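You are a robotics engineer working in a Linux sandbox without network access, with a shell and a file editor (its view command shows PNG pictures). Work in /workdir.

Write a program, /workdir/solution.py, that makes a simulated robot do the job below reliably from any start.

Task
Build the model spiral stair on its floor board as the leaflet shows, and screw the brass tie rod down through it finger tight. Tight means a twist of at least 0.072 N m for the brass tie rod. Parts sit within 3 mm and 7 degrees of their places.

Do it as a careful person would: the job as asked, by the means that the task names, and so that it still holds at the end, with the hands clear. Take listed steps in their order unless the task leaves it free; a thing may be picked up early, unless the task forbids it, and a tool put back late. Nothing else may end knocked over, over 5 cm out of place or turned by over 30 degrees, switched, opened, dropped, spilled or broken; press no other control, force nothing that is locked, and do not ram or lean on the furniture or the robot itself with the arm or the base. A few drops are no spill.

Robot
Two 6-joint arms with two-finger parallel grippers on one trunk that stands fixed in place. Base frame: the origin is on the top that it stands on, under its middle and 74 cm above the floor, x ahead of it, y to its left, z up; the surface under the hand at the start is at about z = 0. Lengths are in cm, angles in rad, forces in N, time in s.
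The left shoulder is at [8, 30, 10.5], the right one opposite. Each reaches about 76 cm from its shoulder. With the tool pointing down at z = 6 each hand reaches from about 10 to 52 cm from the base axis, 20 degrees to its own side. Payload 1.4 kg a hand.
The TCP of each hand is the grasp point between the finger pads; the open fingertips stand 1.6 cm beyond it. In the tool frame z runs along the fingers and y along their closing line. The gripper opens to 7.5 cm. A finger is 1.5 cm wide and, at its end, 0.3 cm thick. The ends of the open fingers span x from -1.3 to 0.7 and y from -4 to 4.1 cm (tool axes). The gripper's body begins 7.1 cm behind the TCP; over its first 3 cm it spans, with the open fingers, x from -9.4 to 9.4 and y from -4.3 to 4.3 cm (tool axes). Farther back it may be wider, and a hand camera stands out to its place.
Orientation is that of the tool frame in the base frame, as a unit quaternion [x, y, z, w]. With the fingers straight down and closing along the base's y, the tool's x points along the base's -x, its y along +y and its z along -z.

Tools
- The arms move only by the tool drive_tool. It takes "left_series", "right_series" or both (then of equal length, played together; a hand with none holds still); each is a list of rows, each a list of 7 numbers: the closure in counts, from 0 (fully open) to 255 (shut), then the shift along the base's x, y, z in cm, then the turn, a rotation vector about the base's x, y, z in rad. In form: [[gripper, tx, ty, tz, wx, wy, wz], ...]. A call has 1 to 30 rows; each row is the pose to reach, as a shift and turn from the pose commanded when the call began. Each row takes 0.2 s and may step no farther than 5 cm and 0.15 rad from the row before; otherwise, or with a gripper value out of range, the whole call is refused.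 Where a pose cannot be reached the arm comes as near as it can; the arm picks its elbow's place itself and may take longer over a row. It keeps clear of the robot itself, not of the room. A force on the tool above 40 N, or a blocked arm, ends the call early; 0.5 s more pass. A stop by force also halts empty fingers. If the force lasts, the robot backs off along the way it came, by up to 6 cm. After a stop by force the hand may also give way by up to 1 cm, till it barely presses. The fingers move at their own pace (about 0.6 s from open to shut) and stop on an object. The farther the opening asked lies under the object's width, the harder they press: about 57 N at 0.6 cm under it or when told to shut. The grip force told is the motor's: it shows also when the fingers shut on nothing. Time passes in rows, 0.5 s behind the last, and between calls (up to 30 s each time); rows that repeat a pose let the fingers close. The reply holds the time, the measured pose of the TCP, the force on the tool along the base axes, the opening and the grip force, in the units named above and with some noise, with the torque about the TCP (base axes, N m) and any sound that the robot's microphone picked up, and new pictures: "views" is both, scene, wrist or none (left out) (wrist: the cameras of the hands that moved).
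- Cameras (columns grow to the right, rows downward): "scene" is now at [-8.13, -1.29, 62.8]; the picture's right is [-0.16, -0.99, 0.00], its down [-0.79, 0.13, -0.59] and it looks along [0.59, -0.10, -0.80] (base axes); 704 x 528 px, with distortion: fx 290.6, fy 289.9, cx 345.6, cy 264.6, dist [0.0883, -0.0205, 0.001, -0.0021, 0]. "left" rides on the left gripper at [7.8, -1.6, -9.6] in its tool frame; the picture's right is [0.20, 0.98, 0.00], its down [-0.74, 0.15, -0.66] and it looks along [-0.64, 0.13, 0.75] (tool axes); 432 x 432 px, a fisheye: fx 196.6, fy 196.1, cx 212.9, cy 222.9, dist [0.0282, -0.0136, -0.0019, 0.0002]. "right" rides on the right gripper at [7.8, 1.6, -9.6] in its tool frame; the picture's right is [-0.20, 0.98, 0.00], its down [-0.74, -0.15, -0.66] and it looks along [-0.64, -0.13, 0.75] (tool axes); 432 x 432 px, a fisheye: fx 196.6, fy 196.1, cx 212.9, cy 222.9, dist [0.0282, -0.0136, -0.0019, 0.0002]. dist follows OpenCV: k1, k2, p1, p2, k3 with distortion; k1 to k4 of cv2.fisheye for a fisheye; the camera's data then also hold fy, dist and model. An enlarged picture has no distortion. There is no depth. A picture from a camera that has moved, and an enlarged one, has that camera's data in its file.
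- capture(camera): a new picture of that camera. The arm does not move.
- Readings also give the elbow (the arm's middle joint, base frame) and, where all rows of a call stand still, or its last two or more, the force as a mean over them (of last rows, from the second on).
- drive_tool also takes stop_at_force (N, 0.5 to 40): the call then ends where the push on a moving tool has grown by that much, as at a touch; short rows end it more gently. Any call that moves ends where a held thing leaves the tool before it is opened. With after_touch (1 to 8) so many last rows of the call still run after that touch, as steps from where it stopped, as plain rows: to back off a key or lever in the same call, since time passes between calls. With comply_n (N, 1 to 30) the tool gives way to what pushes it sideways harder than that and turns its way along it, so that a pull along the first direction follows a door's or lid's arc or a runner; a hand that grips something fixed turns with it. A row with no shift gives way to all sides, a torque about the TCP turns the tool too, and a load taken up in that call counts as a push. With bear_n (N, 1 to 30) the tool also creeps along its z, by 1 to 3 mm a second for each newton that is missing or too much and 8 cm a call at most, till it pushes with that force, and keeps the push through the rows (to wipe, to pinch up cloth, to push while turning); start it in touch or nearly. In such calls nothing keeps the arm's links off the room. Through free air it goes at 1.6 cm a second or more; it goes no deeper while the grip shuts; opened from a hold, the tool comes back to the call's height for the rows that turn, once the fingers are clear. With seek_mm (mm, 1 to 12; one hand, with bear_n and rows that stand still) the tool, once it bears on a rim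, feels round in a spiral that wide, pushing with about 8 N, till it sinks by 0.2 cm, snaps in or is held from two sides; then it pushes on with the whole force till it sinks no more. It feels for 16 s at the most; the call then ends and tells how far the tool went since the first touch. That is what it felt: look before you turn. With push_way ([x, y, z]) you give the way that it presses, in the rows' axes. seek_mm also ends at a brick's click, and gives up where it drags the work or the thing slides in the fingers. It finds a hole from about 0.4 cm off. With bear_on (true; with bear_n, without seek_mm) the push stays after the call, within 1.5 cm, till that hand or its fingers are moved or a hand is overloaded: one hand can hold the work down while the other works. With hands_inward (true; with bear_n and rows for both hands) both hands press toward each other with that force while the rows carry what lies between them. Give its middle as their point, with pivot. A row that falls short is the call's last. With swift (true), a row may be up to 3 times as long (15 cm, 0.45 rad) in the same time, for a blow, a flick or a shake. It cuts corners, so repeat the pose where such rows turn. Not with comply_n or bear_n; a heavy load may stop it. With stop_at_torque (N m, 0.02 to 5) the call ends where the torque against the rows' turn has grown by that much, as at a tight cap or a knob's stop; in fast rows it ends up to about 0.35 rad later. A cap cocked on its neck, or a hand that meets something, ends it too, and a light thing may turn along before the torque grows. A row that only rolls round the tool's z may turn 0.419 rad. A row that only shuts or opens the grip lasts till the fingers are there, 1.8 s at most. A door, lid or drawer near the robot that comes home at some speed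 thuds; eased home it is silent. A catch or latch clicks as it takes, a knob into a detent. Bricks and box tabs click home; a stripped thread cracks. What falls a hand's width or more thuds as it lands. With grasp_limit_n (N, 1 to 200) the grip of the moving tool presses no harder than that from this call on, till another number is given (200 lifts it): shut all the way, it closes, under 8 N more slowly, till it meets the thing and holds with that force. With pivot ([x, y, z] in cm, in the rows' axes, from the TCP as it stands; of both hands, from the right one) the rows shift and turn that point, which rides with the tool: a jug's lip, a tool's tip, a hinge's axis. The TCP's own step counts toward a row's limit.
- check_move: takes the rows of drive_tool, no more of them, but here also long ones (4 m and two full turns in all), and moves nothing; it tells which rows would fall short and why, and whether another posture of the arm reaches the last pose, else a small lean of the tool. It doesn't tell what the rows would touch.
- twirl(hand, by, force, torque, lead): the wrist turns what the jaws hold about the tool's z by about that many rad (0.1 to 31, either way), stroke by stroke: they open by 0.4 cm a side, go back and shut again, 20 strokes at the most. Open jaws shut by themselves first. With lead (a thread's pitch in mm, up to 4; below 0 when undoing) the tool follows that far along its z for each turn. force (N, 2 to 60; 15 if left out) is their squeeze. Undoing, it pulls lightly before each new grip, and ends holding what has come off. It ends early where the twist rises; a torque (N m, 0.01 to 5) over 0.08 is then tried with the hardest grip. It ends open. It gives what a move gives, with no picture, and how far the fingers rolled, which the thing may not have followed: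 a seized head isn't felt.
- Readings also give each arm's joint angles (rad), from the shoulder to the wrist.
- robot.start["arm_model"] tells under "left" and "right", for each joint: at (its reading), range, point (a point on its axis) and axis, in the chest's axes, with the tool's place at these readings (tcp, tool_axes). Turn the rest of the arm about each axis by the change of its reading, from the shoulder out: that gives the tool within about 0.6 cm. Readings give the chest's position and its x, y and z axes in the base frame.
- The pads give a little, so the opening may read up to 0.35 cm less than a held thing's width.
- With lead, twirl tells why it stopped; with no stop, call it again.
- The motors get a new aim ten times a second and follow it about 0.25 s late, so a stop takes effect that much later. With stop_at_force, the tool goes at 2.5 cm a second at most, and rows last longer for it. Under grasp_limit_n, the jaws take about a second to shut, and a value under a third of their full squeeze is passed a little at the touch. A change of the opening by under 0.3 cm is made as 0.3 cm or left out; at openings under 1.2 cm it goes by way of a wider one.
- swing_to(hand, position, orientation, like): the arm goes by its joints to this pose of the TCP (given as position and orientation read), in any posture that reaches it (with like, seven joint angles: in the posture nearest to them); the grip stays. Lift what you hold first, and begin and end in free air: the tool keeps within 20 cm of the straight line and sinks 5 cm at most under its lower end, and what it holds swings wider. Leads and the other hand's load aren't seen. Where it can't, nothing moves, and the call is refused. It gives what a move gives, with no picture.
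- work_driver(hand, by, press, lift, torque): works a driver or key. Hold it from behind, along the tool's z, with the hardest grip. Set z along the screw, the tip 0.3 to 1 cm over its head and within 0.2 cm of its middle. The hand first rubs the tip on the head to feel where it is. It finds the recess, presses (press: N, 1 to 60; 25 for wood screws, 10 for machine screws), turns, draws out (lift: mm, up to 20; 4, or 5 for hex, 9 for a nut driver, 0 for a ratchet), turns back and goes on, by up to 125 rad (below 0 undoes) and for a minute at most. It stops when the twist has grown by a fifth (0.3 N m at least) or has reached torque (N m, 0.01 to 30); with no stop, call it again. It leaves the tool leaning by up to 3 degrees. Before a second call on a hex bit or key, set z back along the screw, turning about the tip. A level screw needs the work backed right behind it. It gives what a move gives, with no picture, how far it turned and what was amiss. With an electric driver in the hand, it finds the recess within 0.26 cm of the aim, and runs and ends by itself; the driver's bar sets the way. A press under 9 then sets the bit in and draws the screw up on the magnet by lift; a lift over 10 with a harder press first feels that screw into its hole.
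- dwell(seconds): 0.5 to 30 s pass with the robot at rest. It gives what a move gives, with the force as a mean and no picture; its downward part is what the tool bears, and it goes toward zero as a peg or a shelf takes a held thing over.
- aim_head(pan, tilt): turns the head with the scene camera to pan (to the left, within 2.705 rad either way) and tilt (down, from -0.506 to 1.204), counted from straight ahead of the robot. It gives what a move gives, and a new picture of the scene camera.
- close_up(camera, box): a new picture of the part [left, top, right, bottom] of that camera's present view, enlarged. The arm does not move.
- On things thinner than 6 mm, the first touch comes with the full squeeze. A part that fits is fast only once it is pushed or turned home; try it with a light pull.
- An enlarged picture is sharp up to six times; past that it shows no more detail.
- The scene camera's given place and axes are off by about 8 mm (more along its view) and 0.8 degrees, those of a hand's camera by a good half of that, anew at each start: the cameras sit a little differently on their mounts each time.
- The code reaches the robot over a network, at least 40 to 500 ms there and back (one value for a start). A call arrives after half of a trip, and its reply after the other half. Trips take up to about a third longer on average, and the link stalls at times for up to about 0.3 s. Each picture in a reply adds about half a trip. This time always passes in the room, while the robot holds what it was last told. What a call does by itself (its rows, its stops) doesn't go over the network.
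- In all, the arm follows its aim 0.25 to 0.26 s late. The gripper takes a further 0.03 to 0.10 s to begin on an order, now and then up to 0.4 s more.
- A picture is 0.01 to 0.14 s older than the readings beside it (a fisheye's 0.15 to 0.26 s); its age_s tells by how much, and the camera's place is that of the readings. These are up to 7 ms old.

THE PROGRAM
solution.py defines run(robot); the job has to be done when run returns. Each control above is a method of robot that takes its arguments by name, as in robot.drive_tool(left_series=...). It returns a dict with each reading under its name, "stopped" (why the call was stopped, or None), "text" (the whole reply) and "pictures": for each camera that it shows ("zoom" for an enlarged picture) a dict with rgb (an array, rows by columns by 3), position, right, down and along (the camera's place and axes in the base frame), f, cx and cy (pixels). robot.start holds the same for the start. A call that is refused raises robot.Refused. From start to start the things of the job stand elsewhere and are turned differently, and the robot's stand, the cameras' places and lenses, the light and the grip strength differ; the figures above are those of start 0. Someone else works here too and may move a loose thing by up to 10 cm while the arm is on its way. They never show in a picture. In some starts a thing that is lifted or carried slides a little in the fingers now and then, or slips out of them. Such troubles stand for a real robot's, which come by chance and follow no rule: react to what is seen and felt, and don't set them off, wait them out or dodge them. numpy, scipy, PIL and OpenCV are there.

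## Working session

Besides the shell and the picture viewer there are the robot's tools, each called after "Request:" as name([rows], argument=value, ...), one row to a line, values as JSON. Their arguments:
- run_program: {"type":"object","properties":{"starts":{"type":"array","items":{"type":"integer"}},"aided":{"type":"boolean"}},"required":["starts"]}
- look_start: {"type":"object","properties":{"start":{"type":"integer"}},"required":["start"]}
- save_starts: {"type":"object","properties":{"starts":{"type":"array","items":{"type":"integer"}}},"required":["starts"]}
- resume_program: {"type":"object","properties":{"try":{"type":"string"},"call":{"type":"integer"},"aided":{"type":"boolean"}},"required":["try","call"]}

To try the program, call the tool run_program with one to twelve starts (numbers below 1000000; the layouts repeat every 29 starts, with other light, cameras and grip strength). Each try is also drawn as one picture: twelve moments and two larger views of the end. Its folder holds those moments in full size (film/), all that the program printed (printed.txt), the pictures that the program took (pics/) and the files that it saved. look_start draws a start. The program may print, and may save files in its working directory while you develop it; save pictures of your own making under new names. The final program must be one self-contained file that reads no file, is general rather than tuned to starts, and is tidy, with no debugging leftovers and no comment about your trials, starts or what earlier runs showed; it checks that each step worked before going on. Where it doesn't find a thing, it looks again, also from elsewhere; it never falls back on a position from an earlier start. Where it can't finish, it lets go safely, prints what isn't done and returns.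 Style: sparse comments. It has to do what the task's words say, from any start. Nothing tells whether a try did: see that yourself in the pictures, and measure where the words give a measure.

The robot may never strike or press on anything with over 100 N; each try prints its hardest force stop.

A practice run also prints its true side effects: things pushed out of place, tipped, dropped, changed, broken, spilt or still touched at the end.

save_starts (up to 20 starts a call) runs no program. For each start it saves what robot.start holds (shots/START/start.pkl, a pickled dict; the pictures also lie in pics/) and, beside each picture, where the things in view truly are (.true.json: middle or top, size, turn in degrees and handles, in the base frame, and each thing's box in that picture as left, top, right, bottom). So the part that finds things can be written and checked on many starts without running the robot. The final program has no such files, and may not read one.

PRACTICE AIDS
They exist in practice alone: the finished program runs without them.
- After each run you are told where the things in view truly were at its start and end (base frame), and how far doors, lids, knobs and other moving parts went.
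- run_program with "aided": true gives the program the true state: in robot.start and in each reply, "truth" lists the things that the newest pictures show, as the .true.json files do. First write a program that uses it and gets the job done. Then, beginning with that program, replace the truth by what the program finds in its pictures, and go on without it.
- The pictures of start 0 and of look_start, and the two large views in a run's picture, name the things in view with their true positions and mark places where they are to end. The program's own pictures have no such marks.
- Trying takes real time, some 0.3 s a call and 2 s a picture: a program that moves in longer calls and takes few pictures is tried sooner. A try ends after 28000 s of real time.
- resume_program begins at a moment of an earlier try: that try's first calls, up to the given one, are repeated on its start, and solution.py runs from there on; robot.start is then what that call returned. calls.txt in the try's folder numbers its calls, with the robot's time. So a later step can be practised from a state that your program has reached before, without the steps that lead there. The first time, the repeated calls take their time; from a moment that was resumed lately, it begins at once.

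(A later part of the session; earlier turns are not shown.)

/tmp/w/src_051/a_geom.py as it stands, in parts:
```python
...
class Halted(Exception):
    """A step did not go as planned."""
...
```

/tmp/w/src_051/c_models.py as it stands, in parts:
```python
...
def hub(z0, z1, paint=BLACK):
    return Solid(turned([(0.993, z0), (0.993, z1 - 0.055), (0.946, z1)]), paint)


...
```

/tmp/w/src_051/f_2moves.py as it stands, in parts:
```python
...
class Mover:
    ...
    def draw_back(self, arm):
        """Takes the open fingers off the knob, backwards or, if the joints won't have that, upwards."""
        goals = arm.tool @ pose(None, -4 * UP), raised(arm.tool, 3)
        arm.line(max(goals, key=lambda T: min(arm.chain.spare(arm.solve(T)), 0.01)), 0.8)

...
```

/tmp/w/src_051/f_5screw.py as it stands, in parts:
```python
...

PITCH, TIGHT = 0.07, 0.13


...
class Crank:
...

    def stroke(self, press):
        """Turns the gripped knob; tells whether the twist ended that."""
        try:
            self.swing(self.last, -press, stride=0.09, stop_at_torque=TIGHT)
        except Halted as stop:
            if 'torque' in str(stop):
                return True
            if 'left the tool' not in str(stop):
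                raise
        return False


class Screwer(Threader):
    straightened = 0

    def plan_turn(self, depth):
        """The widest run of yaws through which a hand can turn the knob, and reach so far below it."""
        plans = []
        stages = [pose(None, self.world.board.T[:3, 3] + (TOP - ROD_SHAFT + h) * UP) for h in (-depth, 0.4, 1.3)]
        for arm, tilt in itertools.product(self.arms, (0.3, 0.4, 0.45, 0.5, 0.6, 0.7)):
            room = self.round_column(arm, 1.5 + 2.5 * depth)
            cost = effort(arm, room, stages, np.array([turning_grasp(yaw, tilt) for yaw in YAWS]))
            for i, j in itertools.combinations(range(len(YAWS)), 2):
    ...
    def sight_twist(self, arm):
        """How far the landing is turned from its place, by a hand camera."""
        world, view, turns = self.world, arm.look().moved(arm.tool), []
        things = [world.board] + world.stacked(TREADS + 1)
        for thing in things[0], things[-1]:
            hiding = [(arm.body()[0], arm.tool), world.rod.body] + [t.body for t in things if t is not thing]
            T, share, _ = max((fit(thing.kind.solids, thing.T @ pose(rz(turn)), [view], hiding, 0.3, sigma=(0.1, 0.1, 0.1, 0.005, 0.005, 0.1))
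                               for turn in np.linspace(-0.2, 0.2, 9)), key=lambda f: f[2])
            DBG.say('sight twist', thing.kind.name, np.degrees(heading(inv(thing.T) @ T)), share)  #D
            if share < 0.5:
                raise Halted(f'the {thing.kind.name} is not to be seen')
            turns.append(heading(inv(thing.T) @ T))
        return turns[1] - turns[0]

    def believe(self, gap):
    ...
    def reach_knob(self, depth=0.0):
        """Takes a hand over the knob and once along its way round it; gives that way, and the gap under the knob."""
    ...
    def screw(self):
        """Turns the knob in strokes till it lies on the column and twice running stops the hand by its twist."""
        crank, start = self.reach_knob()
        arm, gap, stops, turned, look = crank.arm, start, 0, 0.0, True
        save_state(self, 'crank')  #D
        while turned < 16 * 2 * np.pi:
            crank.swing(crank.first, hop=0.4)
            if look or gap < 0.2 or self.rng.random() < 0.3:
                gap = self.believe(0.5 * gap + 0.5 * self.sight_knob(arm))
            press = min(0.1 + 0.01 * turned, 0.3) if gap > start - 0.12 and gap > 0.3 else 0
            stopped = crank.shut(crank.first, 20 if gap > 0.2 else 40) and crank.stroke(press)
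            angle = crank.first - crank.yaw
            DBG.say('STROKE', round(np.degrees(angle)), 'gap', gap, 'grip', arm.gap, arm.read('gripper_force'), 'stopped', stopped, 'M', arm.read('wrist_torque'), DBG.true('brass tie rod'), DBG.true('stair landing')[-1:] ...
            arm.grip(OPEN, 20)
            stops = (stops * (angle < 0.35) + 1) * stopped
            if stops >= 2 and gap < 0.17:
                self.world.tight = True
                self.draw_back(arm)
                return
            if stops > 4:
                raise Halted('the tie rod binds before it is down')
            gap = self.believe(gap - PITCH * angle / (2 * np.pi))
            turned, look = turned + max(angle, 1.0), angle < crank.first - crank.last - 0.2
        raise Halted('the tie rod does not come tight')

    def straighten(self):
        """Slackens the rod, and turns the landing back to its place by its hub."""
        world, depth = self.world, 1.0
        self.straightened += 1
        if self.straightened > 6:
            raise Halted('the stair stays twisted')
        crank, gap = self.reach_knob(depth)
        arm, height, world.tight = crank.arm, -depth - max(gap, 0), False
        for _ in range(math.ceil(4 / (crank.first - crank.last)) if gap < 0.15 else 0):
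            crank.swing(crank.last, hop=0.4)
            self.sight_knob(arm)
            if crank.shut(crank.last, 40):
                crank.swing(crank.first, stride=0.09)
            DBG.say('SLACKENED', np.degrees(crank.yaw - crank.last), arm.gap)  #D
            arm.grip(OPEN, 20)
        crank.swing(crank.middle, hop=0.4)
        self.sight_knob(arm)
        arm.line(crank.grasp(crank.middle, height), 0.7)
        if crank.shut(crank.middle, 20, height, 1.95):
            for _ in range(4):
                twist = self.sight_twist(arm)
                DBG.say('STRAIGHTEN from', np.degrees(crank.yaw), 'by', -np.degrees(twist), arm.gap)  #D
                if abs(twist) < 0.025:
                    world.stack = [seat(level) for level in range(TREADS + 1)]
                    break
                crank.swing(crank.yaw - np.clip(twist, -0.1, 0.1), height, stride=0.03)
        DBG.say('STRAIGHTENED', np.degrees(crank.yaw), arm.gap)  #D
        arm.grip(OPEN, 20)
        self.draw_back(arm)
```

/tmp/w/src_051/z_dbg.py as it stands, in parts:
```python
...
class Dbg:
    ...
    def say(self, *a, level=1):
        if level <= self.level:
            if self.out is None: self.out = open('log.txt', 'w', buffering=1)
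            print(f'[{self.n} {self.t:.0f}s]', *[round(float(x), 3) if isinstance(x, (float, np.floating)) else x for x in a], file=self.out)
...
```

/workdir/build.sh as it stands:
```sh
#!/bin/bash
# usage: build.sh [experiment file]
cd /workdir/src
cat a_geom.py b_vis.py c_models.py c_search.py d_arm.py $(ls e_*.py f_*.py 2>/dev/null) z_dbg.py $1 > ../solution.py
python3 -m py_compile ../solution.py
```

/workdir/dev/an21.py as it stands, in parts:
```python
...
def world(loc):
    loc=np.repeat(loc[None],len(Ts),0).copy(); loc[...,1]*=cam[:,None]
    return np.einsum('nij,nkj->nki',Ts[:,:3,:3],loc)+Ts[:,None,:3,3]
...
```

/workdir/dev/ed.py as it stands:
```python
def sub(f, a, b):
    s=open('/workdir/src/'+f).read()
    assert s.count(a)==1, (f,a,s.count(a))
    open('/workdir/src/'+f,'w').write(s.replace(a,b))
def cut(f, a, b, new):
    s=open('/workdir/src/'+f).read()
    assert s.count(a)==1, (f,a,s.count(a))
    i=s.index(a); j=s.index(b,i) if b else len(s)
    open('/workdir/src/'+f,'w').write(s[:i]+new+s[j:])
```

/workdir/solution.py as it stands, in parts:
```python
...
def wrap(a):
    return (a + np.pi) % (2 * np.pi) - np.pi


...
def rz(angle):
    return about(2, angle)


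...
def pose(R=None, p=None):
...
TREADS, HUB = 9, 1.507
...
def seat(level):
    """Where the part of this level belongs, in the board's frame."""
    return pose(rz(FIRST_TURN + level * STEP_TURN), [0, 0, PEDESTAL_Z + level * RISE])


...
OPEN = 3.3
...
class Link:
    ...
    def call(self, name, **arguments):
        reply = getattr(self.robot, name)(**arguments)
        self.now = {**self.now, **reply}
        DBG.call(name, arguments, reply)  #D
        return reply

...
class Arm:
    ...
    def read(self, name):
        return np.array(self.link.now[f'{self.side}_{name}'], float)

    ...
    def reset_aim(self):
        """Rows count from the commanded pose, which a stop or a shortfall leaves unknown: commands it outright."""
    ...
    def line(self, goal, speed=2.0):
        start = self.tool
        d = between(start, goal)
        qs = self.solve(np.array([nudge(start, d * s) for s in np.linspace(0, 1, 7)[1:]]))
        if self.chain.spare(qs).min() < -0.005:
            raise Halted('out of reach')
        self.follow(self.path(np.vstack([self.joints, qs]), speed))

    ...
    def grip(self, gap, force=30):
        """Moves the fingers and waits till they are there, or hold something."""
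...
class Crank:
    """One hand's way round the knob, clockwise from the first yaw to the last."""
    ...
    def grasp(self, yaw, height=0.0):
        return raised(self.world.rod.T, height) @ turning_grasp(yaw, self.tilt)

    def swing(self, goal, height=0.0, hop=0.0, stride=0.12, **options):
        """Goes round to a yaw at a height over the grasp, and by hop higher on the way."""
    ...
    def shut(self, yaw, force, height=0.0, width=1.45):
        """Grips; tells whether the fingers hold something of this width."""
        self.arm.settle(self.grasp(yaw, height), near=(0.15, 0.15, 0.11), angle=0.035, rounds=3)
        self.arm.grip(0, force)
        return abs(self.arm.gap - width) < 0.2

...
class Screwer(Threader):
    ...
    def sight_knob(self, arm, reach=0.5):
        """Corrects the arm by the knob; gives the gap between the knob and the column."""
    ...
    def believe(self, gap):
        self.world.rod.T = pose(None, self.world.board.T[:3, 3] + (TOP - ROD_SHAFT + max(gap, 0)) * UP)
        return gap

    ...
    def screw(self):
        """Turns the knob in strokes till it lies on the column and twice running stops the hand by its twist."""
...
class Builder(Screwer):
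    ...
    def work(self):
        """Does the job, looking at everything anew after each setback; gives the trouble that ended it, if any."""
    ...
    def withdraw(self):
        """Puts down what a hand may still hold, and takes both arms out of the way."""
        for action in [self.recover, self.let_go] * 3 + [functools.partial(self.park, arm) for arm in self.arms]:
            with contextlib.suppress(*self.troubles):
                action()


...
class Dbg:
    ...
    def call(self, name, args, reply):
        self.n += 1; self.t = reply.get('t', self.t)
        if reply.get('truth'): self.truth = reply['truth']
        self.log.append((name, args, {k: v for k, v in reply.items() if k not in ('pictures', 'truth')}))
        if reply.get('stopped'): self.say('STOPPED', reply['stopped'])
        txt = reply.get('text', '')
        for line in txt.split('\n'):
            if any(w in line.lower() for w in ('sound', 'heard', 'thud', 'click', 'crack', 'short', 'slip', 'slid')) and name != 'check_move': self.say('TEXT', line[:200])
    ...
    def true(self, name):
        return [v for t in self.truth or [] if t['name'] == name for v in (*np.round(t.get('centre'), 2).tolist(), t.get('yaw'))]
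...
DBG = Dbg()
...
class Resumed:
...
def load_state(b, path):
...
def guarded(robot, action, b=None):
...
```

```bash
cd /workdir; cat > src/x_exp25.py <<'EOF'
def run(robot):
    b = Builder(Resumed(robot, 154))
    load_state(b, '/workdir/runs/051_start154/state_1032.pkl')
    def truth(tag, arm, cam='right'):
        M, F, T = arm.read('wrist_torque'), arm.read('contact_force'), arm.tool
        r = (T[:3, 3] - b.world.rod.T[:3, 3]) / 100
        b.link.call('capture', camera=cam)
        parts = sorted([(t['centre'][2], t.get('yaw', 0)) for t in DBG.truth if t['name'].startswith('stair') and 'board' not in t['name']])
        errs = [round(math.degrees(wrap(math.radians(y - 152.4 - 30 * round((z - 6.45) / 1.5) + (0 if z < 19.5 else 0))))) for z, y in parts]
        print(tag, 'rod', DBG.true('brass tie rod')[-2:], errs, DBG.true('stair floor board'), 'Maxis %.3f' % (M[2] + np.cross(r, F)[2]), 'F', F.round(0), 'gap', arm.gap, arm.read('gripper_force'))
    def action(b):
        for arm in b.arms:
            arm.aim = arm.joints; arm.reset_aim()
        b.world.rod_drawn = True; b.world.held = None
        b.world.stack = [seat(level) @ pose(rz(-0.017 * (level + 1))) for level in range(TREADS + 1)]
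        b.believe(0.04)
        arm = b.arms[1]
        crank = Crank(b.world, arm, 0.5, np.radians([100, 0]))
        def strokes(force, n, **o):
            for k in range(n):
                crank.swing(crank.first, hop=0.4)
                try: b.sight_knob(arm)
                except Halted as e: print(e)
                crank.shut(crank.first, force)
                try:
                    crank.swing(crank.last, stride=0.09, rest=False, **o)
                except Halted as e: print(str(e)[:60])
                truth(f'F{force} {o} {math.degrees(crank.first - crank.yaw):.0f}', arm, 'scene')
                arm.grip(OPEN, 20)
        strokes(40, 2, stop_at_torque=0.2)
        strokes(40, 2)
        crank.swing(crank.middle, hop=0.4); b.sight_knob(arm)
        arm.line(crank.grasp(crank.middle, -1.0), 0.7)
        print(crank.shut(crank.middle, 58, -1.0, 1.95))
        for k in range(5):
            try:
                crank.swing(crank.yaw + 0.1, -1.0, stride=0.03, rest=False)
            except Halted as e: print(str(e)[:60])
            truth(f'hub {math.degrees(crank.yaw):.0f}', arm, 'scene')
            if (DBG.true('stair landing') or [0])[-1] > 61: break
        arm.grip(OPEN, 20)
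        truth('open', arm, 'scene')
        tw = wrap(math.radians(DBG.true('stair landing')[-1] - 62.6))
        b.world.stack = [seat(level) @ pose(rz(tw * (level + 1) / 10)) for level in range(TREADS + 1)]
        arm.line(crank.grasp(crank.yaw), 0.7)
        strokes(40, 2)
        strokes(58, 2, stop_at_torque=0.25)
        strokes(58, 3)
    guarded(robot, action, b)
EOF
./build.sh x_exp25.py; python3 dev/undef.py solution.py | grep -v "unused local"; grep -c "left the tool" runs/0[3-5]*/log.txt | grep -v ":0"; grep -A1 "left the tool" runs/0[3-5]*/log.txt | grep STROKE | cut -c1-140
```

```text
unused globals ['os', 'run', 'standing_grasps']
unused methods []
runs/032_start16/log.txt:2
runs/034_start16/log.txt:6
runs/036_start36/log.txt:2
runs/037_start23/log.txt:2
runs/041_start104/log.txt:2
runs/041_start105/log.txt:2
runs/044_start119/log.txt:2
runs/044_start120/log.txt:4
runs/044_start125/log.txt:4
runs/050_start125/log.txt:1
runs/051_start110/log.txt:2
runs/051_start115/log.txt:2
runs/051_start154/log.txt:2
runs/055_start154/log.txt:4
runs/050_start125/log.txt-[125 1530s] STROKE 2 gap -0.0 grip 0.0 43.4 stopped False M [-0.04 -0.02  0.01] [] [] []
```

Request:
resume_program(try="051_start154", call=999, aided=true)

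```text
start 154: the program ran to its end; ended at 1645 s after 117 calls; force stops 0; side effects: none; picture: runs/056_start154/film.png
truly, at the start (base frame, cm): stair floor board middle [31.1, -9.3, 3.2], turned -88.0 degrees; stair tread middle [26.2, 8.7, 3.3], turned 179.0 degrees; stair tread middle [20.1, -28.9, 3.3], turned 88.0 degrees; stair tread middle [15.8, -16.3, 3.3], turned -61.0 degrees; stair tread middle [46.0, -16.9, 3.3], turned -15.0 degrees; stair tread middle [15.2, 16.3, 3.3], turned 65.0 degrees; stair tread middle [31.6, -33.6, 3.3], turned -36.0 degrees; stair tread middle [45.0, 5.5, 3.3], turned 5.0 degrees; stair tread middle [33.3, -24.8, 3.3], turned -20.0 degrees; stair tread middle [41.9, 15.7, 3.3], turned -74.0 degrees; stair landing middle [48.6, -28.1, 3.4], turned -112.0 degrees; brass tie rod middle [25.4, 19.1, 9.6], turned 90.0 degrees; fire log pack middle [35.0, 35.0, 0.9], turned -82.0 degrees; brick panel pack middle [24.5, 35.0, 0.8], turned -10.0 degrees; brown card box right lid wing middle [32.5, 45.9, 0.2], turned to 0.0 degrees (shut 90.0, open 0.0); brown card box right back ear middle [23.8, 44.8, 0.2], turned to 0.0 degrees (shut 90.0, open 0.0)
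truly, at the end (base frame, cm): stair floor board middle [30.7, -9.8, 3.2], turned -87.0 degrees; stair tread middle [28.4, -8.6, 6.5], turned 151.0 degrees; stair tread middle [28.1, -9.8, 8.0], turned 180.0 degrees; stair tread middle [28.4, -11.1, 9.5], turned -151.0 degrees; stair tread middle [32.0, -12.1, 14.0], turned -61.0 degrees; stair tread middle [33.0, -8.6, 18.4], turned 30.0 degrees; stair tread middle [30.7, -12.4, 12.5], turned -91.0 degrees; stair tread middle [32.9, -11.2, 15.5], turned -31.0 degrees; stair tread middle [33.3, -9.9, 17.0], turned 0.0 degrees; stair tread middle [29.4, -12.1, 11.0], turned -121.0 degrees; stair landing middle [30.3, -6.7, 20.0], turned 61.0 degrees; brass tie rod middle [30.7, -9.8, 11.3], turned -143.0 degrees; brown card box back wall middle [23.8, 55.0, 0.2], turned to -0.0 degrees (shut 90.0, open 0.0); brown card box middle [14.8, 55.0, 0.2], turned -90.0 degrees; brown card box right back ear middle [23.8, 44.8, 0.2], turned to 0.0 degrees (shut 90.0, open 0.0); brown card box lid middle [32.3, 55.0, 0.2], turned to -0.0 degrees (shut 90.0, open 0.0)
truly, parts that move: brown card box right lid wing turns from 90 (shut) to 0 (open) degrees: 0 at the start, 0 to 0 on the way, 0 at the end; brown card box right back ear turns from 90 (shut) to 0 (open) degrees: 0 at the start, 0 to 0 on the way, 0 at the end; brown card box back wall turns from 90 (shut) to 0 (open) degrees: -0 at the start, -0 to -0 on the way, -0 at the end; brown card box lid turns from 90 (shut) to 0 (open) degrees: -0 at the start, -0 to -0 on the way, -0 at the end
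 the held thing left the tool
F40 {} 59 rod [11.3, -114.0] [-2, -3, -4, -5, -5, -6, -7, -8, -9, -8] [31.0, -9.4, 3.2, -88.0] Maxis -0.076 F [-1.  1. -0.] gap 0.0 43.1
stopped in row 12 (right hand): the held thing left the tool
F40 {} 55 rod [11.3, -116.0] [-2, -3, -4, -5, -5, -6, -7, -8, -9, -8] [31.0, -9.4, 3.2, -88.0] Maxis -0.031 F [-1. -1.  0.] gap 0.0 42.9
True
hub 54 rod [11.3, -115.0] [-2, -3, -4, -4, -5, -5, -6, -7, -8, -7] [31.0, -9.4, 3.2, -88.0] Maxis -0.340 F [-5. -0. -4.] gap 1.84 55.6
hub 58 rod [11.3, -112.0] [-2, -3, -4, -4, -4, -4, -4, -3, -4, -3] [31.0, -9.4, 3.2, -88.0] Maxis -0.319 F [-3.  0. -3.] gap 1.84 55.8
hub 62 rod [11.3, -110.0] [-1, -2, -2, -2, -2, -2, -2, -2, -2, -1] [30.9, -9.6, 3.2, -87.0] Maxis -0.448 F [-5. -0. -4.] gap 1.84 56.2
hub 66 rod [11.3, -109.0] [0, -1, -1, -1, -1, -1, -1, -1, -1, 0] [30.8, -9.7, 3.2, -86.0] Maxis -0.469 F [-4. -0. -3.] gap 1.84 55.9
open rod [11.3, -109.0] [0, -1, -1, -1, -1, -1, -1, -1, -1, 0] [30.8, -9.7, 3.2, -85.0] Maxis 0.061 F [-1. -1. -2.] gap 3.33 0.1
stopped in row 12 (right hand): the held thing left the tool
F40 {} 53 rod [11.3, -111.0] [0, -1, -2, -2, -1, -2, -1, -1, -1, 0] [30.8, -9.7, 3.2, -86.0] Maxis 0.051 F [ 1. -0.  0.] gap 0.0 0.1
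stopped in row 12 (right hand): the held thing left the tool
F40 {} 57 rod [11.3, -112.0] [0, -1, -2, -2, -2, -2, -1, -1, -1, 0] [30.8, -9.7, 3.2, -86.0] Maxis -0.030 F [1. 0. 0.] gap 0.0 43.1
stopped in row 7 (right hand): the torque grew by the amount
F58 {'stop_at_torque': 0.25} 23 rod [11.3, -117.0] [0, -1, -2, -2, -2, -2, -2, -1, -2, -1] [30.8, -9.8, 3.2, -86.0] Maxis 0.034 F [ 1. -0.  0.] gap 1.4 56.0
stopped in row 3 (right hand): the torque grew by the amount
F58 {'stop_at_torque': 0.25} 5 rod [11.3, -117.0] [0, -1, -2, -2, -2, -2, -2, -1, -1, 0] [30.8, -9.8, 3.2, -86.0] Maxis 0.007 F [-1.  0. -0.] gap 1.43 55.6
stopped in row 17 (right hand): the held thing left the tool
F58 {} 80 rod [11.3, -117.0] [0, -1, -2, -2, -2, -2, -2, -1, -1, 0] [30.7, -9.8, 3.2, -86.0] Maxis 0.053 F [-1. -0.  0.] gap 0.0 40.3
stopped in row 16 (right hand): the held thing left the tool
F58 {} 76 rod [11.3, -142.0] [-1, -1, -2, -2, -2, -2, -2, -2, -2, -1] [30.7, -9.8, 3.2, -86.0] Maxis -0.051 F [1. 1. 0.] gap 0.0 43.0
stopped in row 10 (right hand): the held thing left the tool
F58 {} 47 rod [11.3, -143.0] [-1, -2, -3, -3, -3, -3, -3, -2, -2, -1] [30.7, -9.8, 3.2, -87.0] Maxis -0.001 F [-0.  0.  0.] gap 0.0 43.2
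real 269 cpu 15 stack 10 tight False twist -0.6 0 []
```

```bash
cd /workdir; cut -c1-200 runs/056_start154/printed.txt | head -8; grep -E "sight knob|TEXT" runs/056_start154/log.txt | cut -c1-160; ls runs/056_start154 | head -30
```

```text
stopped in row 8 (right hand): the torque grew by the amount
F40 {'stop_at_torque': 0.2} 34 rod [11.3, -95.0] [-2, -3, -4, -5, -5, -6, -7, -8, -9, -8] [31.0, -9.4, 3.2, -88.0] Maxis 0.079 F [-0. -1. -0.] gap 1.45 37.6
stopped in row 4 (right hand): the torque grew by the amount
F40 {'stop_at_torque': 0.2} 15 rod [11.3, -105.0] [-2, -3, -4, -4, -5, -6, -7, -8, -9, -8] [31.0, -9.4, 3.2, -88.0] Maxis 0.011 F [ 0. -0.  0.] gap 1.43 33.1
stopped in row 13 (right hand): the held thing left the tool
F40 {} 59 rod [11.3, -114.0] [-2, -3, -4, -5, -5, -6, -7, -8, -9, -8] [31.0, -9.4, 3.2, -88.0] Maxis -0.076 F [-1.  1. -0.] gap 0.0 43.1
stopped in row 12 (right hand): the held thing left the tool
F40 {} 55 rod [11.3, -116.0] [-2, -3, -4, -5, -5, -6, -7, -8, -9, -8] [31.0, -9.4, 3.2, -88.0] Maxis -0.031 F [-1. -1.  0.] gap 0.0 42.9
[5 1511s] sight knob [ 0.04 -0.01  0.05] in hand [-0.1   0.02  1.49] 0.806 0.761 innov [-0.92 -2.1  -0.39 -0.1   0.22 -8.17]
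[16 1525s] sight knob [-0.02  0.    0.05] in hand [0.06 0.49 1.54] 0.754 0.8 innov [ 1.33 -0.32  0.36  0.01 -0.31  0.1 ]
[25 1534s] sight knob [-0.02  0.    0.06] in hand [0.12 0.27 1.49] 0.778 0.787 innov [-0.15  0.4  -0.01 -0.1   0.02 -0.13]
[34 1546s] sight knob [-0.02  0.    0.05] in hand [0.21 0.2  1.45] 0.785 0.8 innov [-0.24  0.62 -0.28  0.11 -0.02  0.06]
[43 1556s] sight knob [-0.02  0.03  0.03] in hand [-0.    0.25  1.4 ] 0.792 0.868 innov [ 0.14 -1.92 -0.41 -0.33  0.04  0.73]
[59 1572s] sight knob [-0.03 -0.    0.06] in hand [0.34 0.41 1.37] 0.762 0.806 innov [ 1.68  3.07  0.56  0.28 -0.14  0.5 ]
[68 1584s] sight knob [-0.03 -0.    0.05] in hand [0.15 0.26 1.45] 0.763 0.811 innov [ 0.12 -0.18 -0.4  -0.07  0.05  0.21]
[77 1595s] sight knob [-0.03  0.    0.05] in hand [0.21 0.25 1.57] 0.757 0.793 innov [-0.17  0.22  0.3   0.01  0.05  0.19]
[86 1606s] sight knob [-0.03  0.    0.05] in hand [0.15 0.15 1.43] 0.756 0.763 innov [-0.21  0.36 -0.13  0.08 -0.05  0.17]
[94 1612s] sight knob [-0.02  0.    0.05] in hand [0.12 0.18 1.41] 0.758 0.712 innov [-0.23  0.17 -0.11 -0.04  0.02 -0.05]
[103 1625s] sight knob [-0.03 -0.    0.06] in hand [0.17 0.16 1.5 ] 0.758 0.72 innov [-0.05 -0.09  0.02 -0.07 -0.04  0.1 ]
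[112 1638s] sight knob [-0.04  0.    0.05] in hand [0.08 0.04 1.5 ] 0.768 0.793 innov [-0.18 -0.09  0.24  0.05 -0.02 -0.01]
calls.txt
d0005_knob.jpg
d0016_knob.jpg
d0025_knob.jpg
d0034_knob.jpg
d0043_knob.jpg
d0059_knob.jpg
d0068_knob.jpg
d0077_knob.jpg
d0086_knob.jpg
d0094_knob.jpg
d0103_knob.jpg
d0112_knob.jpg
data.pkl
film
film.png
log.txt
pics
printed.txt
solution.py
```

```bash
cd /workdir; cp -r src /tmp/w/src_056 2>/dev/null || (mkdir -p /tmp/w && cp -r src /tmp/w/src_056); python3 - <<'EOF'
exec(open('/workdir/dev/ed.py').read())
f='f_5screw.py'
sub(f,"PITCH, TIGHT = 0.07, 0.13\n","PITCH = 0.07\nTIGHT = 0.18  # well over the twist asked, since the joints' friction shows in the reading\nGENTLE, FIRM = 20, 60\n")
cut(f,"    def stroke(self, press):","\n\nclass Screwer",'''    def stroke(self, press):
        """Turns the gripped knob; gives 1 if its twist stopped the hand, a half if it slipped from the fingers, else 0."""
        try:
            self.swing(self.last, -press, stride=0.09, stop_at_torque=TIGHT)
        except Halted as stop:
            if 'torque' in str(stop):
                return 1
            if 'left the tool' in str(stop):
                return 0.5
            raise
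        return 0
''')
sub(f,'''"""How far the landing is turned from its place, by a hand camera."""''','''"""How far the board has turned, and the landing from its place on that, by a hand camera."""''')
sub(f,"        return turns[1] - turns[0]\n","        return turns[0], turns[1] - turns[0]\n")
sub(f,"""            stopped = crank.shut(crank.first, 20 if gap > 0.2 else 40) and crank.stroke(press)""","""            stopped = crank.stroke(press) if crank.shut(crank.first, GENTLE if gap > 0.2 else FIRM) else 0""")
sub(f,"""            arm.grip(OPEN, 20)
            stops = (stops * (angle < 0.35) + 1) * stopped
            if stops >= 2 and gap < 0.17:""","""            arm.grip(OPEN, GENTLE)
            stops = stops + stopped if stopped else 0
            if stops >= (2 if angle < 0.35 else 3) and gap < 0.17:""")
s=open('/workdir/src/'+f).read()
i=s.index("    def straighten(self):")
s=s[:i]+'''    def straighten(self):
        """Eases the rod by one stroke, and turns the landing back to its place by its hub."""
        world, depth = self.world, 1.0
        self.straightened += 1
        if self.straightened > 6:
            raise Halted('the stair stays twisted')
        crank, gap = self.reach_knob(depth)
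        arm, height, clamped, world.tight = crank.arm, -depth - max(gap, 0), gap < 0.15, False
        if clamped:
            crank.swing(crank.last, hop=0.4)
            self.sight_knob(arm)
            if crank.shut(crank.last, FIRM):
                crank.swing(crank.first, stride=0.09)
            DBG.say('SLACKENED', np.degrees(crank.yaw - crank.last), arm.gap, DBG.true('brass tie rod'))  #D
            arm.grip(OPEN, GENTLE)
        crank.swing(crank.middle, hop=0.4)
        self.sight_knob(arm)
        arm.line(crank.grasp(crank.middle, height), 0.7)
        if crank.shut(crank.middle, FIRM if clamped else GENTLE, height, 1.9):
            for _ in range(6):
                dragged, twist = self.sight_twist(arm)
                DBG.say('STRAIGHTEN from', np.degrees(crank.yaw), 'by', -np.degrees(twist), arm.gap, DBG.true('stair landing')[-1:], DBG.true('stair floor board'))  #D
                if abs(twist) < 0.025:
                    world.stack = [seat(level) for level in range(TREADS + 1)]
                if abs(twist) < 0.025 or abs(dragged) > 0.07:
                    break
                crank.swing(crank.yaw - np.clip(1.3 * twist, -0.1, 0.1), height, stride=0.03)
        DBG.say('STRAIGHTENED', np.degrees(crank.yaw), arm.gap)  #D
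        arm.grip(OPEN, GENTLE)
        self.draw_back(arm)
'''
open('/workdir/src/'+f,'w').write(s)
EOF
sed -n 1,60p src/f_5screw.py; cat dev/ed.py; sed -n 255,312p src/f_1world.py; grep -n "def fit_stair" -A22 src/f_*.py
```

```text
# ---------------------------------------------------------------- screwing the rod down

PITCH = 0.07
TIGHT = 0.18  # well over the twist asked, since the joints' friction shows in the reading
GENTLE, FIRM = 20, 60


def turning_grasp(yaw, tilt):
    """As knob_grasp, but with the fingertips above the knob's underside, clear of the column."""
    R = tool_axes(yaw, tilt)
    return pose(R, polar(-0.2, yaw, ROD_SHAFT + 0.37) - R @ [0.4, 0, 1.6])


class Crank:
    """One hand's way round the knob, clockwise from the first yaw to the last."""

    def __init__(self, world, arm, tilt, yaws):
        self.world, self.arm, self.tilt = world, arm, tilt
        self.first, self.middle, self.last = np.linspace(*yaws, 3)

    @property
    def yaw(self):
        return heading(self.arm.tool @ inv(turning_grasp(0, self.tilt)))

    def grasp(self, yaw, height=0.0):
        return raised(self.world.rod.T, height) @ turning_grasp(yaw, self.tilt)

    def swing(self, goal, height=0.0, hop=0.0, stride=0.12, **options):
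        """Goes round to a yaw at a height over the grasp, and by hop higher on the way."""
        shares = np.linspace(0, 1, 2 + int(abs(goal - self.yaw) / stride))[1:]
        yaws, heights = self.yaw + shares * (goal - self.yaw), height + np.interp(shares, [0.7, 1], [hop, 0])
        qs = self.arm.solve(np.array([self.grasp(*place) for place in zip(yaws, heights)]))
        if not self.arm.chain.spare(qs).min() > -0.02:
            raise Halted('the knob is out of reach')
        self.arm.follow(qs, **options)

    def shut(self, yaw, force, height=0.0, width=1.45):
        """Grips; tells whether the fingers hold something of this width."""
        self.arm.settle(self.grasp(yaw, height), near=(0.15, 0.15, 0.11), angle=0.035, rounds=3)
        self.arm.grip(0, force)
        return abs(self.arm.gap - width) < 0.2

    def stroke(self, press):
        """Turns the gripped knob; gives 1 if its twist stopped the hand, a half if it slipped from the fingers, else 0."""
        try:
            self.swing(self.last, -press, stride=0.09, stop_at_torque=TIGHT)
        except Halted as stop:
            if 'torque' in str(stop):
                return 1
            if 'left the tool' in str(stop):
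                return 0.5
            raise
        return 0


class Screwer(Threader):
    straightened = 0

    def plan_turn(self, depth):
        """The widest run of yaws through which a hand can turn the knob, and reach so far below it."""
def sub(f, a, b):
    s=open('/workdir/src/'+f).read()
    assert s.count(a)==1, (f,a,s.count(a))
    open('/workdir/src/'+f,'w').write(s.replace(a,b))
def cut(f, a, b, new):
    s=open('/workdir/src/'+f).read()
    assert s.count(a)==1, (f,a,s.count(a))
    i=s.index(a); j=s.index(b,i) if b else len(s)
    open('/workdir/src/'+f,'w').write(s[:i]+new+s[j:])
        DBG.say('rod in column', show(inv(B) @ T), share, agree)  #D
        DBG.draw('column', [view], [(ROD.solids, T)], hiding)  #D
        return (inv(B) @ T)[2, 3] if share > 0.5 and agree > 20 else None

    def find_rod(self):
        known, self.rod = self.threaded and self.rod.T[2, 3], None
        hiding = self.arm_bodies() + [(self.stair_model(), self.board.T)]
        if len(self.stack) > TREADS:
            height = self.rod_in_column(ROD_REST - 0.5, ROD_REST + 1) or known
            if height:
                self.rod = Thing(ROD, pose(None, self.board.T[:3, 3] + height * UP))
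                return
        rack = self.pick_out(RACK, hiding)
        if self.rod_drawn:
            stand = self.stand.T if rack is None else upright(rack)
            if self.rod_stands(stand, hiding):
                rack = stand
            else:
                T = self.lying_rod(hiding + [(STAND.solids, stand)])
                if T is not None:
                    self.rod = Thing(ROD, T)
                    return
        if rack is not None:
            self.put_rack(rack)

    def rod_stands(self, stand, hiding):
        """Whether the scene camera shows the rod in a stand at this pose."""
        view = self.scene(apply(stand, block([-3, 3], [-3, 3], [STAND_Z - 1, ROD_SHAFT + 4])))
        T, share, agree = fit_rod(raised(stand, ROD_FOOT), [view], hiding + [(STAND.solids, stand)], 0.75)
        DBG.say('   rod stands', between(stand, T) * U, share, agree)  #D
        DBG.draw('stands', [view], [(ROD.solids, T)], hiding)  #D
        return share > 0.6 and agree > 60

    def lying_rod(self, hiding):
        """The rod's pose if the scene camera shows it lying on the table."""
        for view, low, high in self.tiles():
            score, T = search(ROD.pattern, view, evidence(view, hiding), low, high, ROD_LYING, turns=180, most=1)[0]
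            DBG.say('   lying rod', score, T[:3, 3], T[:3, 2])  #D
            if score > 0.55:
                close = self.scene(apply(T, block([-3, 3], [-3, 3], [-2, ROD_SHAFT + 4])))
                T, share, agree = fit_rod(T, [close], hiding, 0.75)
                DBG.say('   lying rod fit', T[:3, 3], T[:3, 2], share, agree)  #D
                DBG.draw('lying', [close], [(ROD.solids, T)], hiding)  #D
                if share > 0.6 and agree > 60:
                    return laid_flat(T, close.eye)
        return None

    def put_rack(self, T):
        self.rod, self.stand = Thing(ROD, pose(None, [T[0, 3], T[1, 3], ROD_FOOT])), Thing(STAND, upright(T))

    @property
    def threaded(self):
        return self.rod is not None and self.rod.distance(self.board) < 2 and len(self.stack) > TREADS

    @property
    def twist(self):
        """How far the landing is turned from its place by the play of the hubs."""
        return heading(inv(seat(TREADS)) @ self.stack[TREADS])
src/f_2moves.py:124:    def fit_stair(self, arm, views, others, reach):
src/f_2moves.py-125-        """The board's pose in the tool's frame, and the share of the stair's edges that agree with it."""
src/f_2moves.py-126-        stair, B = self.world.stair_model(), inv(arm.tool) @ self.world.board.T
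src/f_2moves.py-127-        if reach > 0.3:
src/f_2moves.py-128-            B, share, _ = fit(stair, B, views[:1], others, reach)
src/f_2moves.py-129-            if share < 0.55:
src/f_2moves.py-130-                self.seek_stair(arm, views[0], others)
src/f_2moves.py-131-                B = inv(arm.tool) @ self.world.board.T
src/f_2moves.py-132-        return fit(stair, B, views, others, 0.25)[:2]
src/f_2moves.py-133-
src/f_2moves.py-134-    def survey(self):
src/f_2moves.py-135-        """Finds everything anew, with the arms out of the way."""
src/f_2moves.py-136-        world = self.world
src/f_2moves.py-137-        for arm in self.arms:
src/f_2moves.py-138-            self.park(arm)
src/f_2moves.py-139-        if not (world.find_board() and world.find_stack()):
src/f_2moves.py-140-            self.look_elsewhere('the stair is not to be seen as it should stand')
src/f_2moves.py-141-        if world.leaflet is None:
src/f_2moves.py-142-            world.find_leaflet()
src/f_2moves.py-143-        if not world.held:
src/f_2moves.py-144-            world.find_things()
src/f_2moves.py-145-            DBG.say('parts', [(p.kind.name[0], *show(p.T)[[0, 1, 3]].round().tolist()) for p in world.parts])  #D
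src/f_2moves.py-146-            self.explore()
```

```bash
cd /workdir; cat > src/x_exp26.py <<'EOF'
def run(robot):
    b = Builder(Resumed(robot, 154))
    load_state(b, '/workdir/runs/051_start154/state_1032.pkl')
    def action(b):
        for arm in b.arms:
            arm.aim = arm.joints; arm.reset_aim()
        DBG.patience = 4
        b.world.rod_drawn = True; b.world.held = None
        b.believe(0.04)
        b.draw_back(b.arms[1])
        b.screw()
        b.wake = lambda: None
        print(b.work()); b.withdraw()
    guarded(robot, action, b)
EOF
./build.sh x_exp26.py; python3 dev/undef.py solution.py | grep -v "unused local"
```

```text
unused globals ['os', 'run', 'standing_grasps']
unused methods []
```

Request:
resume_program(try="051_start154", call=999, aided=true)

```text
start 154: the program ran to its end; ended at 1721 s after 162 calls; force stops 0; side effects: none; picture: runs/057_start154/film.png
truly, at the start (base frame, cm): stair floor board middle [31.1, -9.3, 3.2], turned -88.0 degrees; stair tread middle [26.2, 8.7, 3.3], turned 179.0 degrees; stair tread middle [20.1, -28.9, 3.3], turned 88.0 degrees; stair tread middle [15.8, -16.3, 3.3], turned -61.0 degrees; stair tread middle [46.0, -16.9, 3.3], turned -15.0 degrees; stair tread middle [15.2, 16.3, 3.3], turned 65.0 degrees; stair tread middle [31.6, -33.6, 3.3], turned -36.0 degrees; stair tread middle [45.0, 5.5, 3.3], turned 5.0 degrees; stair tread middle [33.3, -24.8, 3.3], turned -20.0 degrees; stair tread middle [41.9, 15.7, 3.3], turned -74.0 degrees; stair landing middle [48.6, -28.1, 3.4], turned -112.0 degrees; brass tie rod middle [25.4, 19.1, 9.6], turned 90.0 degrees; fire log pack middle [35.0, 35.0, 0.9], turned -82.0 degrees; brick panel pack middle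 [24.5, 35.0, 0.8], turned -10.0 degrees; brown card box right lid wing middle [32.5, 45.9, 0.2], turned to 0.0 degrees (shut 90.0, open 0.0); brown card box right back ear middle [23.8, 44.8, 0.2], turned to 0.0 degrees (shut 90.0, open 0.0)
truly, at the end (base frame, cm): stair floor board middle [30.9, -9.4, 3.2], turned -87.0 degrees; stair tread middle [28.7, -8.2, 6.5], turned 151.0 degrees; stair tread middle [28.3, -9.4, 8.0], turned -180.0 degrees; stair tread middle [28.7, -10.7, 9.5], turned -151.0 degrees; stair tread middle [32.2, -11.7, 14.0], turned -61.0 degrees; stair tread middle [33.3, -8.2, 18.5], turned 29.0 degrees; stair tread middle [30.9, -12.0, 12.5], turned -91.0 degrees; stair tread middle [33.2, -10.8, 15.5], turned -32.0 degrees; stair tread middle [33.6, -9.5, 17.0], turned -2.0 degrees; stair tread middle [29.6, -11.7, 11.0], turned -121.0 degrees; stair landing middle [30.6, -6.3, 20.0], turned 60.0 degrees; brass tie rod middle [30.9, -9.4, 11.3], turned -72.0 degrees; brown card box back wall middle [23.8, 55.0, 0.2], turned to -0.0 degrees (shut 90.0, open 0.0); brown card box middle [14.8, 55.0, 0.2], turned -90.0 degrees; red doll t-shirt middle [35.9, -57.8, 1.9], its own corners (two of the hem, then the upper outer ends) [[31.4, -55.7, 0.1], [34.6, -56.0, 0.2], [29.6, -54.8, 0.3], [38.9, -63.2, 0.1]], the middle of its top edge [36.6, -50.9, 0.2], 28% lying open; brown card box right back ear middle [23.8, 44.8, 0.2], turned to 0.0 degrees (shut 90.0, open 0.0)
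truly, parts that move: brown card box right lid wing turns from 90 (shut) to 0 (open) degrees: 0 at the start, 0 to 0 on the way, 0 at the end; brown card box right back ear turns from 90 (shut) to 0 (open) degrees: 0 at the start, 0 to 0 on the way, 0 at the end; brown card box back wall turns from 90 (shut) to 0 (open) degrees: -0 at the start, -0 to -0 on the way, -0 at the end; brown card box lid turns from 90 (shut) to 0 (open) degrees: -0 at the start, -0 to -0 on the way, -0 at the end
None
real 421 cpu 43 stack 10 tight True twist -3.2 1 []
```

```bash
cd /workdir; d=$(ls -d runs/*_start154 | tail -1); echo $d; grep -E "SETBACK|STROKE|STRAIGHT|SLACK|stack level|STOPPED|TEXT" $d/log.txt | cut -c1-230
```

```text
runs/057_start154
[27 1540s] STOPPED stopped in row 8 (right hand): the held thing left the tool; the commanded pose is now the measured one
[28 1541s] STROKE 35 gap 0.057 grip 0.0 39.9 stopped 0.5 M [0.   0.   0.02] [31.0, -9.3, 11.3, -102.0] [53.0] [31.0, -9.3, 3.2, -87.0]
[37 1552s] STOPPED stopped in row 3 (right hand): the torque grew by the amount asked; the commanded pose is now the measured one
[38 1553s] STROKE 6 gap 0.05 grip 1.4 56.4 stopped 1 M [-0.06  0.03  0.02] [31.0, -9.3, 11.3, -102.0] [53.0] [31.0, -9.3, 3.2, -87.0]
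[45 1566s] STOPPED stopped in row 18 (right hand): the torque grew by the amount asked; the commanded pose is now the measured one
[46 1566s] STROKE 81 gap 0.051 grip 1.4 55.9 stopped 1 M [0.14 0.01 0.03] [31.0, -9.4, 11.3, -173.0] [54.0] [31.0, -9.4, 3.2, -87.0]
[55 1579s] STOPPED stopped in row 4 (right hand): the held thing left the tool; the commanded pose is now the measured one
[56 1580s] STROKE 14 gap 0.036 grip 0.0 41.7 stopped 0.5 M [-0.03 -0.01 -0.02] [31.0, -9.4, 11.3, -174.0] [55.0] [31.0, -9.4, 3.2, -87.0]
[64 1590s] stack level 9 [-0.82 -0.95 -0.   -0.01  0.02 -8.16] 0.829 432
[90 1632s] SLACKENED 99.496 1.43 [31.0, -9.4, 11.3, -75.0]
[97 1640s] STRAIGHTEN from 49.774 by 7.677 1.84 [55.0] [31.0, -9.4, 3.2, -87.0]
[99 1642s] STRAIGHTEN from 54.429 by 3.985 1.84 [58.0] [31.0, -9.4, 3.2, -87.0]
[101 1644s] STRAIGHTEN from 57.713 by 3.114 1.84 [59.0] [31.0, -9.4, 3.2, -87.0]
[103 1647s] STRAIGHTEN from 60.198 by 3.02 1.84 [60.0] [31.0, -9.4, 3.2, -87.0]
[105 1649s] STRAIGHTEN from 62.301 by 3.04 1.82 [60.0] [31.0, -9.4, 3.2, -87.0]
[107 1651s] STRAIGHTEN from 64.11 by 2.832 1.82 [60.0] [31.0, -9.4, 3.2, -87.0]
[108 1654s] STRAIGHTENED 65.432 1.82
[116 1663s] stack level 9 [-0.5  -0.74 -0.   -0.05 -0.03 -3.2 ] 0.843 434
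[143 1699s] STOPPED stopped in row 3 (right hand): the torque grew by the amount asked; the commanded pose is now the measured one
[144 1700s] STROKE 5 gap 0.061 grip 1.4 56.4 stopped 1 M [-0.09  0.09  0.06] [30.9, -9.4, 11.3, -71.0] [60.0] [30.9, -9.4, 3.2, -87.0]
[151 1707s] STOPPED stopped in row 3 (right hand): the torque grew by the amount asked; the commanded pose is now the measured one
[152 1708s] STROKE 7 gap 0.062 grip 1.4 56.0 stopped 1 M [-0.04  0.15  0.04] [30.9, -9.4, 11.3, -72.0] [60.0] [30.9, -9.4, 3.2, -87.0]
[161 1718s] stack level 9 [-0.5  -0.7  -0.   -0.09 -0.03 -3.24] 0.825 420
```

```bash
cd /workdir; python3 - <<'EOF'
exec(open('/workdir/dev/ed.py').read())
f='f_5screw.py'
sub(f,'''"""Eases the rod by one stroke, and turns the landing back to its place by its hub."""''','''"""Turns the landing back to its place by its hub; where that has failed before, eases the rod first."""''')
sub(f,"        if clamped:\n","        if clamped and self.straightened > 1:\n")
sub(f,"np.clip(1.3 * twist, -0.1, 0.1)","np.clip(twist * (2 if clamped else 1), -0.1, 0.1)")
EOF
./build.sh x_exp26.py; python3 dev/undef.py solution.py | grep -v "unused local"
```

```text
unused globals ['os', 'run', 'standing_grasps']
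unused methods []
```

Request:
resume_program(try="051_start154", call=999, aided=true)

```text
start 154: the program ran to its end; ended at 1722 s after 166 calls; force stops 0; side effects: none; picture: runs/058_start154/film.png
truly, at the start (base frame, cm): stair floor board middle [31.1, -9.3, 3.2], turned -88.0 degrees; stair tread middle [26.2, 8.7, 3.3], turned 179.0 degrees; stair tread middle [20.1, -28.9, 3.3], turned 88.0 degrees; stair tread middle [15.8, -16.3, 3.3], turned -61.0 degrees; stair tread middle [46.0, -16.9, 3.3], turned -15.0 degrees; stair tread middle [15.2, 16.3, 3.3], turned 65.0 degrees; stair tread middle [31.6, -33.6, 3.3], turned -36.0 degrees; stair tread middle [45.0, 5.5, 3.3], turned 5.0 degrees; stair tread middle [33.3, -24.8, 3.3], turned -20.0 degrees; stair tread middle [41.9, 15.7, 3.3], turned -74.0 degrees; stair landing middle [48.6, -28.1, 3.4], turned -112.0 degrees; brass tie rod middle [25.4, 19.1, 9.6], turned 90.0 degrees; fire log pack middle [35.0, 35.0, 0.9], turned -82.0 degrees; brick panel pack middle [24.5, 35.0, 0.8], turned -10.0 degrees; brown card box right lid wing middle [32.5, 45.9, 0.2], turned to 0.0 degrees (shut 90.0, open 0.0); brown card box right back ear middle [23.8, 44.8, 0.2], turned to 0.0 degrees (shut 90.0, open 0.0)
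truly, at the end (base frame, cm): stair floor board middle [30.8, -9.5, 3.2], turned -87.0 degrees; stair tread middle [28.5, -8.2, 6.5], turned 151.0 degrees; stair tread middle [28.2, -9.5, 8.0], turned -180.0 degrees; stair tread middle [28.6, -10.8, 9.5], turned -151.0 degrees; stair tread middle [32.1, -11.8, 14.0], turned -61.0 degrees; stair tread middle [33.1, -8.2, 18.4], turned 30.0 degrees; stair tread middle [30.8, -12.1, 12.5], turned -91.0 degrees; stair tread middle [33.1, -10.8, 15.5], turned -30.0 degrees; stair tread middle [33.5, -9.5, 17.0], turned 0.0 degrees; stair tread middle [29.5, -11.7, 11.0], turned -121.0 degrees; stair landing middle [30.4, -6.3, 20.0], turned 61.0 degrees; brass tie rod middle [30.8, -9.5, 11.3], turned -168.0 degrees; brown card box back wall middle [23.8, 55.0, 0.2], turned to -0.0 degrees (shut 90.0, open 0.0); brown card box middle [14.8, 55.0, 0.2], turned -90.0 degrees; brown card box right back ear middle [23.8, 44.8, 0.2], turned to 0.0 degrees (shut 90.0, open 0.0); red doll t-shirt middle [35.9, -57.8, 1.9], its own corners (two of the hem, then the upper outer ends) [[31.4, -55.7, 0.1], [34.6, -56.0, 0.2], [29.6, -54.8, 0.3], [38.9, -63.2, 0.1]], the middle of its top edge [36.6, -50.9, 0.2], 28% lying open
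truly, parts that move: brown card box right lid wing turns from 90 (shut) to 0 (open) degrees: 0 at the start, 0 to 0 on the way, 0 at the end; brown card box right back ear turns from 90 (shut) to 0 (open) degrees: 0 at the start, 0 to 0 on the way, 0 at the end; brown card box back wall turns from 90 (shut) to 0 (open) degrees: -0 at the start, -0 to -0 on the way, -0 at the end; brown card box lid turns from 90 (shut) to 0 (open) degrees: -0 at the start, -0 to -0 on the way, -0 at the end
None
real 380 cpu 46 stack 10 tight True twist -2.0 1 []
```

```bash
cd /workdir; d=$(ls -d runs/*_start154 | tail -1); echo $d; grep -E "SETBACK|STROKE|STRAIGHT|SLACK|stack level|TEXT" $d/log.txt | cut -c1-230
```

```text
runs/058_start154
[29 1540s] STROKE 12 gap 0.058 grip 1.4 56.4 stopped 1 M [-0.02  0.11  0.  ] [31.0, -9.3, 11.3, -80.0] [54.0] [31.0, -9.3, 3.2, -87.0]
[37 1555s] STROKE 100 gap 0.056 grip 1.4 55.9 stopped 0 M [0.   0.05 0.1 ] [31.0, -9.3, 11.3, -175.0] [55.0] [31.0, -9.3, 3.2, -88.0]
[44 1566s] STROKE 17 gap 0.035 grip 0.0 43.1 stopped 0.5 M [-0.03  0.   -0.02] [31.0, -9.3, 11.3, -174.0] [55.0] [31.0, -9.4, 3.2, -87.0]
[52 1575s] STROKE 17 gap 0.039 grip 0.0 43.3 stopped 0.5 M [ 0.01  0.   -0.02] [31.0, -9.3, 11.3, -172.0] [56.0] [31.0, -9.3, 3.2, -87.0]
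[59 1582s] STROKE 17 gap 0.045 grip 0.0 43.4 stopped 0.5 M [-0.01  0.04 -0.01] [30.9, -9.4, 11.3, -172.0] [57.0] [30.9, -9.4, 3.2, -86.0]
[67 1591s] STROKE 16 gap 0.045 grip 0.0 43.3 stopped 0.5 M [-0.01  0.01  0.  ] [30.9, -9.4, 11.3, -171.0] [57.0] [30.9, -9.4, 3.2, -86.0]
[75 1602s] stack level 9 [-0.82 -0.88 -0.    0.01  0.01 -7.43] 0.823 419
[101 1638s] STRAIGHTEN from 49.849 by 7.007 1.86 [57.0] [30.8, -9.4, 3.2, -86.0]
[103 1640s] STRAIGHTEN from 54.294 by 6.292 1.86 [57.0] [30.8, -9.4, 3.2, -86.0]
[105 1642s] STRAIGHTEN from 58.618 by 2.642 1.86 [61.0] [30.8, -9.4, 3.2, -86.0]
[107 1645s] STRAIGHTEN from 62.218 by 2.75 1.84 [62.0] [30.8, -9.4, 3.2, -86.0]
[109 1647s] STRAIGHTEN from 65.591 by 2.342 1.84 [62.0] [30.8, -9.4, 3.2, -86.0]
[111 1650s] STRAIGHTEN from 68.364 by 2.636 1.84 [62.0] [30.8, -9.4, 3.2, -86.0]
[112 1652s] STRAIGHTENED 72.488 1.84
[120 1662s] stack level 9 [-0.46 -0.67 -0.   -0.08 -0.05 -2.02] 0.839 426
[147 1698s] STROKE 10 gap 0.052 grip 1.4 56.2 stopped 1 M [-0.02  0.14  0.03] [30.8, -9.5, 11.3, -168.0] [62.0] [30.8, -9.5, 3.2, -86.0]
[156 1707s] STROKE 12 gap 0.056 grip 1.4 56.6 stopped 1 M [-0.07  0.1  -0.04] [30.8, -9.5, 11.3, -168.0] [61.0] [30.8, -9.5, 3.2, -87.0]
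[165 1718s] stack level 9 [-0.63 -0.75 -0.   -0.06 -0.05 -2.03] 0.836 417
```

```bash
cd /workdir; ./build.sh x_full.py; python3 dev/undef.py solution.py | grep -v "unused local"; cat src/x_full.py; rm -rf /tmp/w/src_059; cp -r src /tmp/w/src_059
```

```text
unused globals ['Resumed', 'load_state', 'os', 'run', 'standing_grasps']
unused methods []
def run(robot):
    DBG.patience = 9
    def action(b):
        print(b.work()); b.withdraw()
    guarded(robot, action)
```

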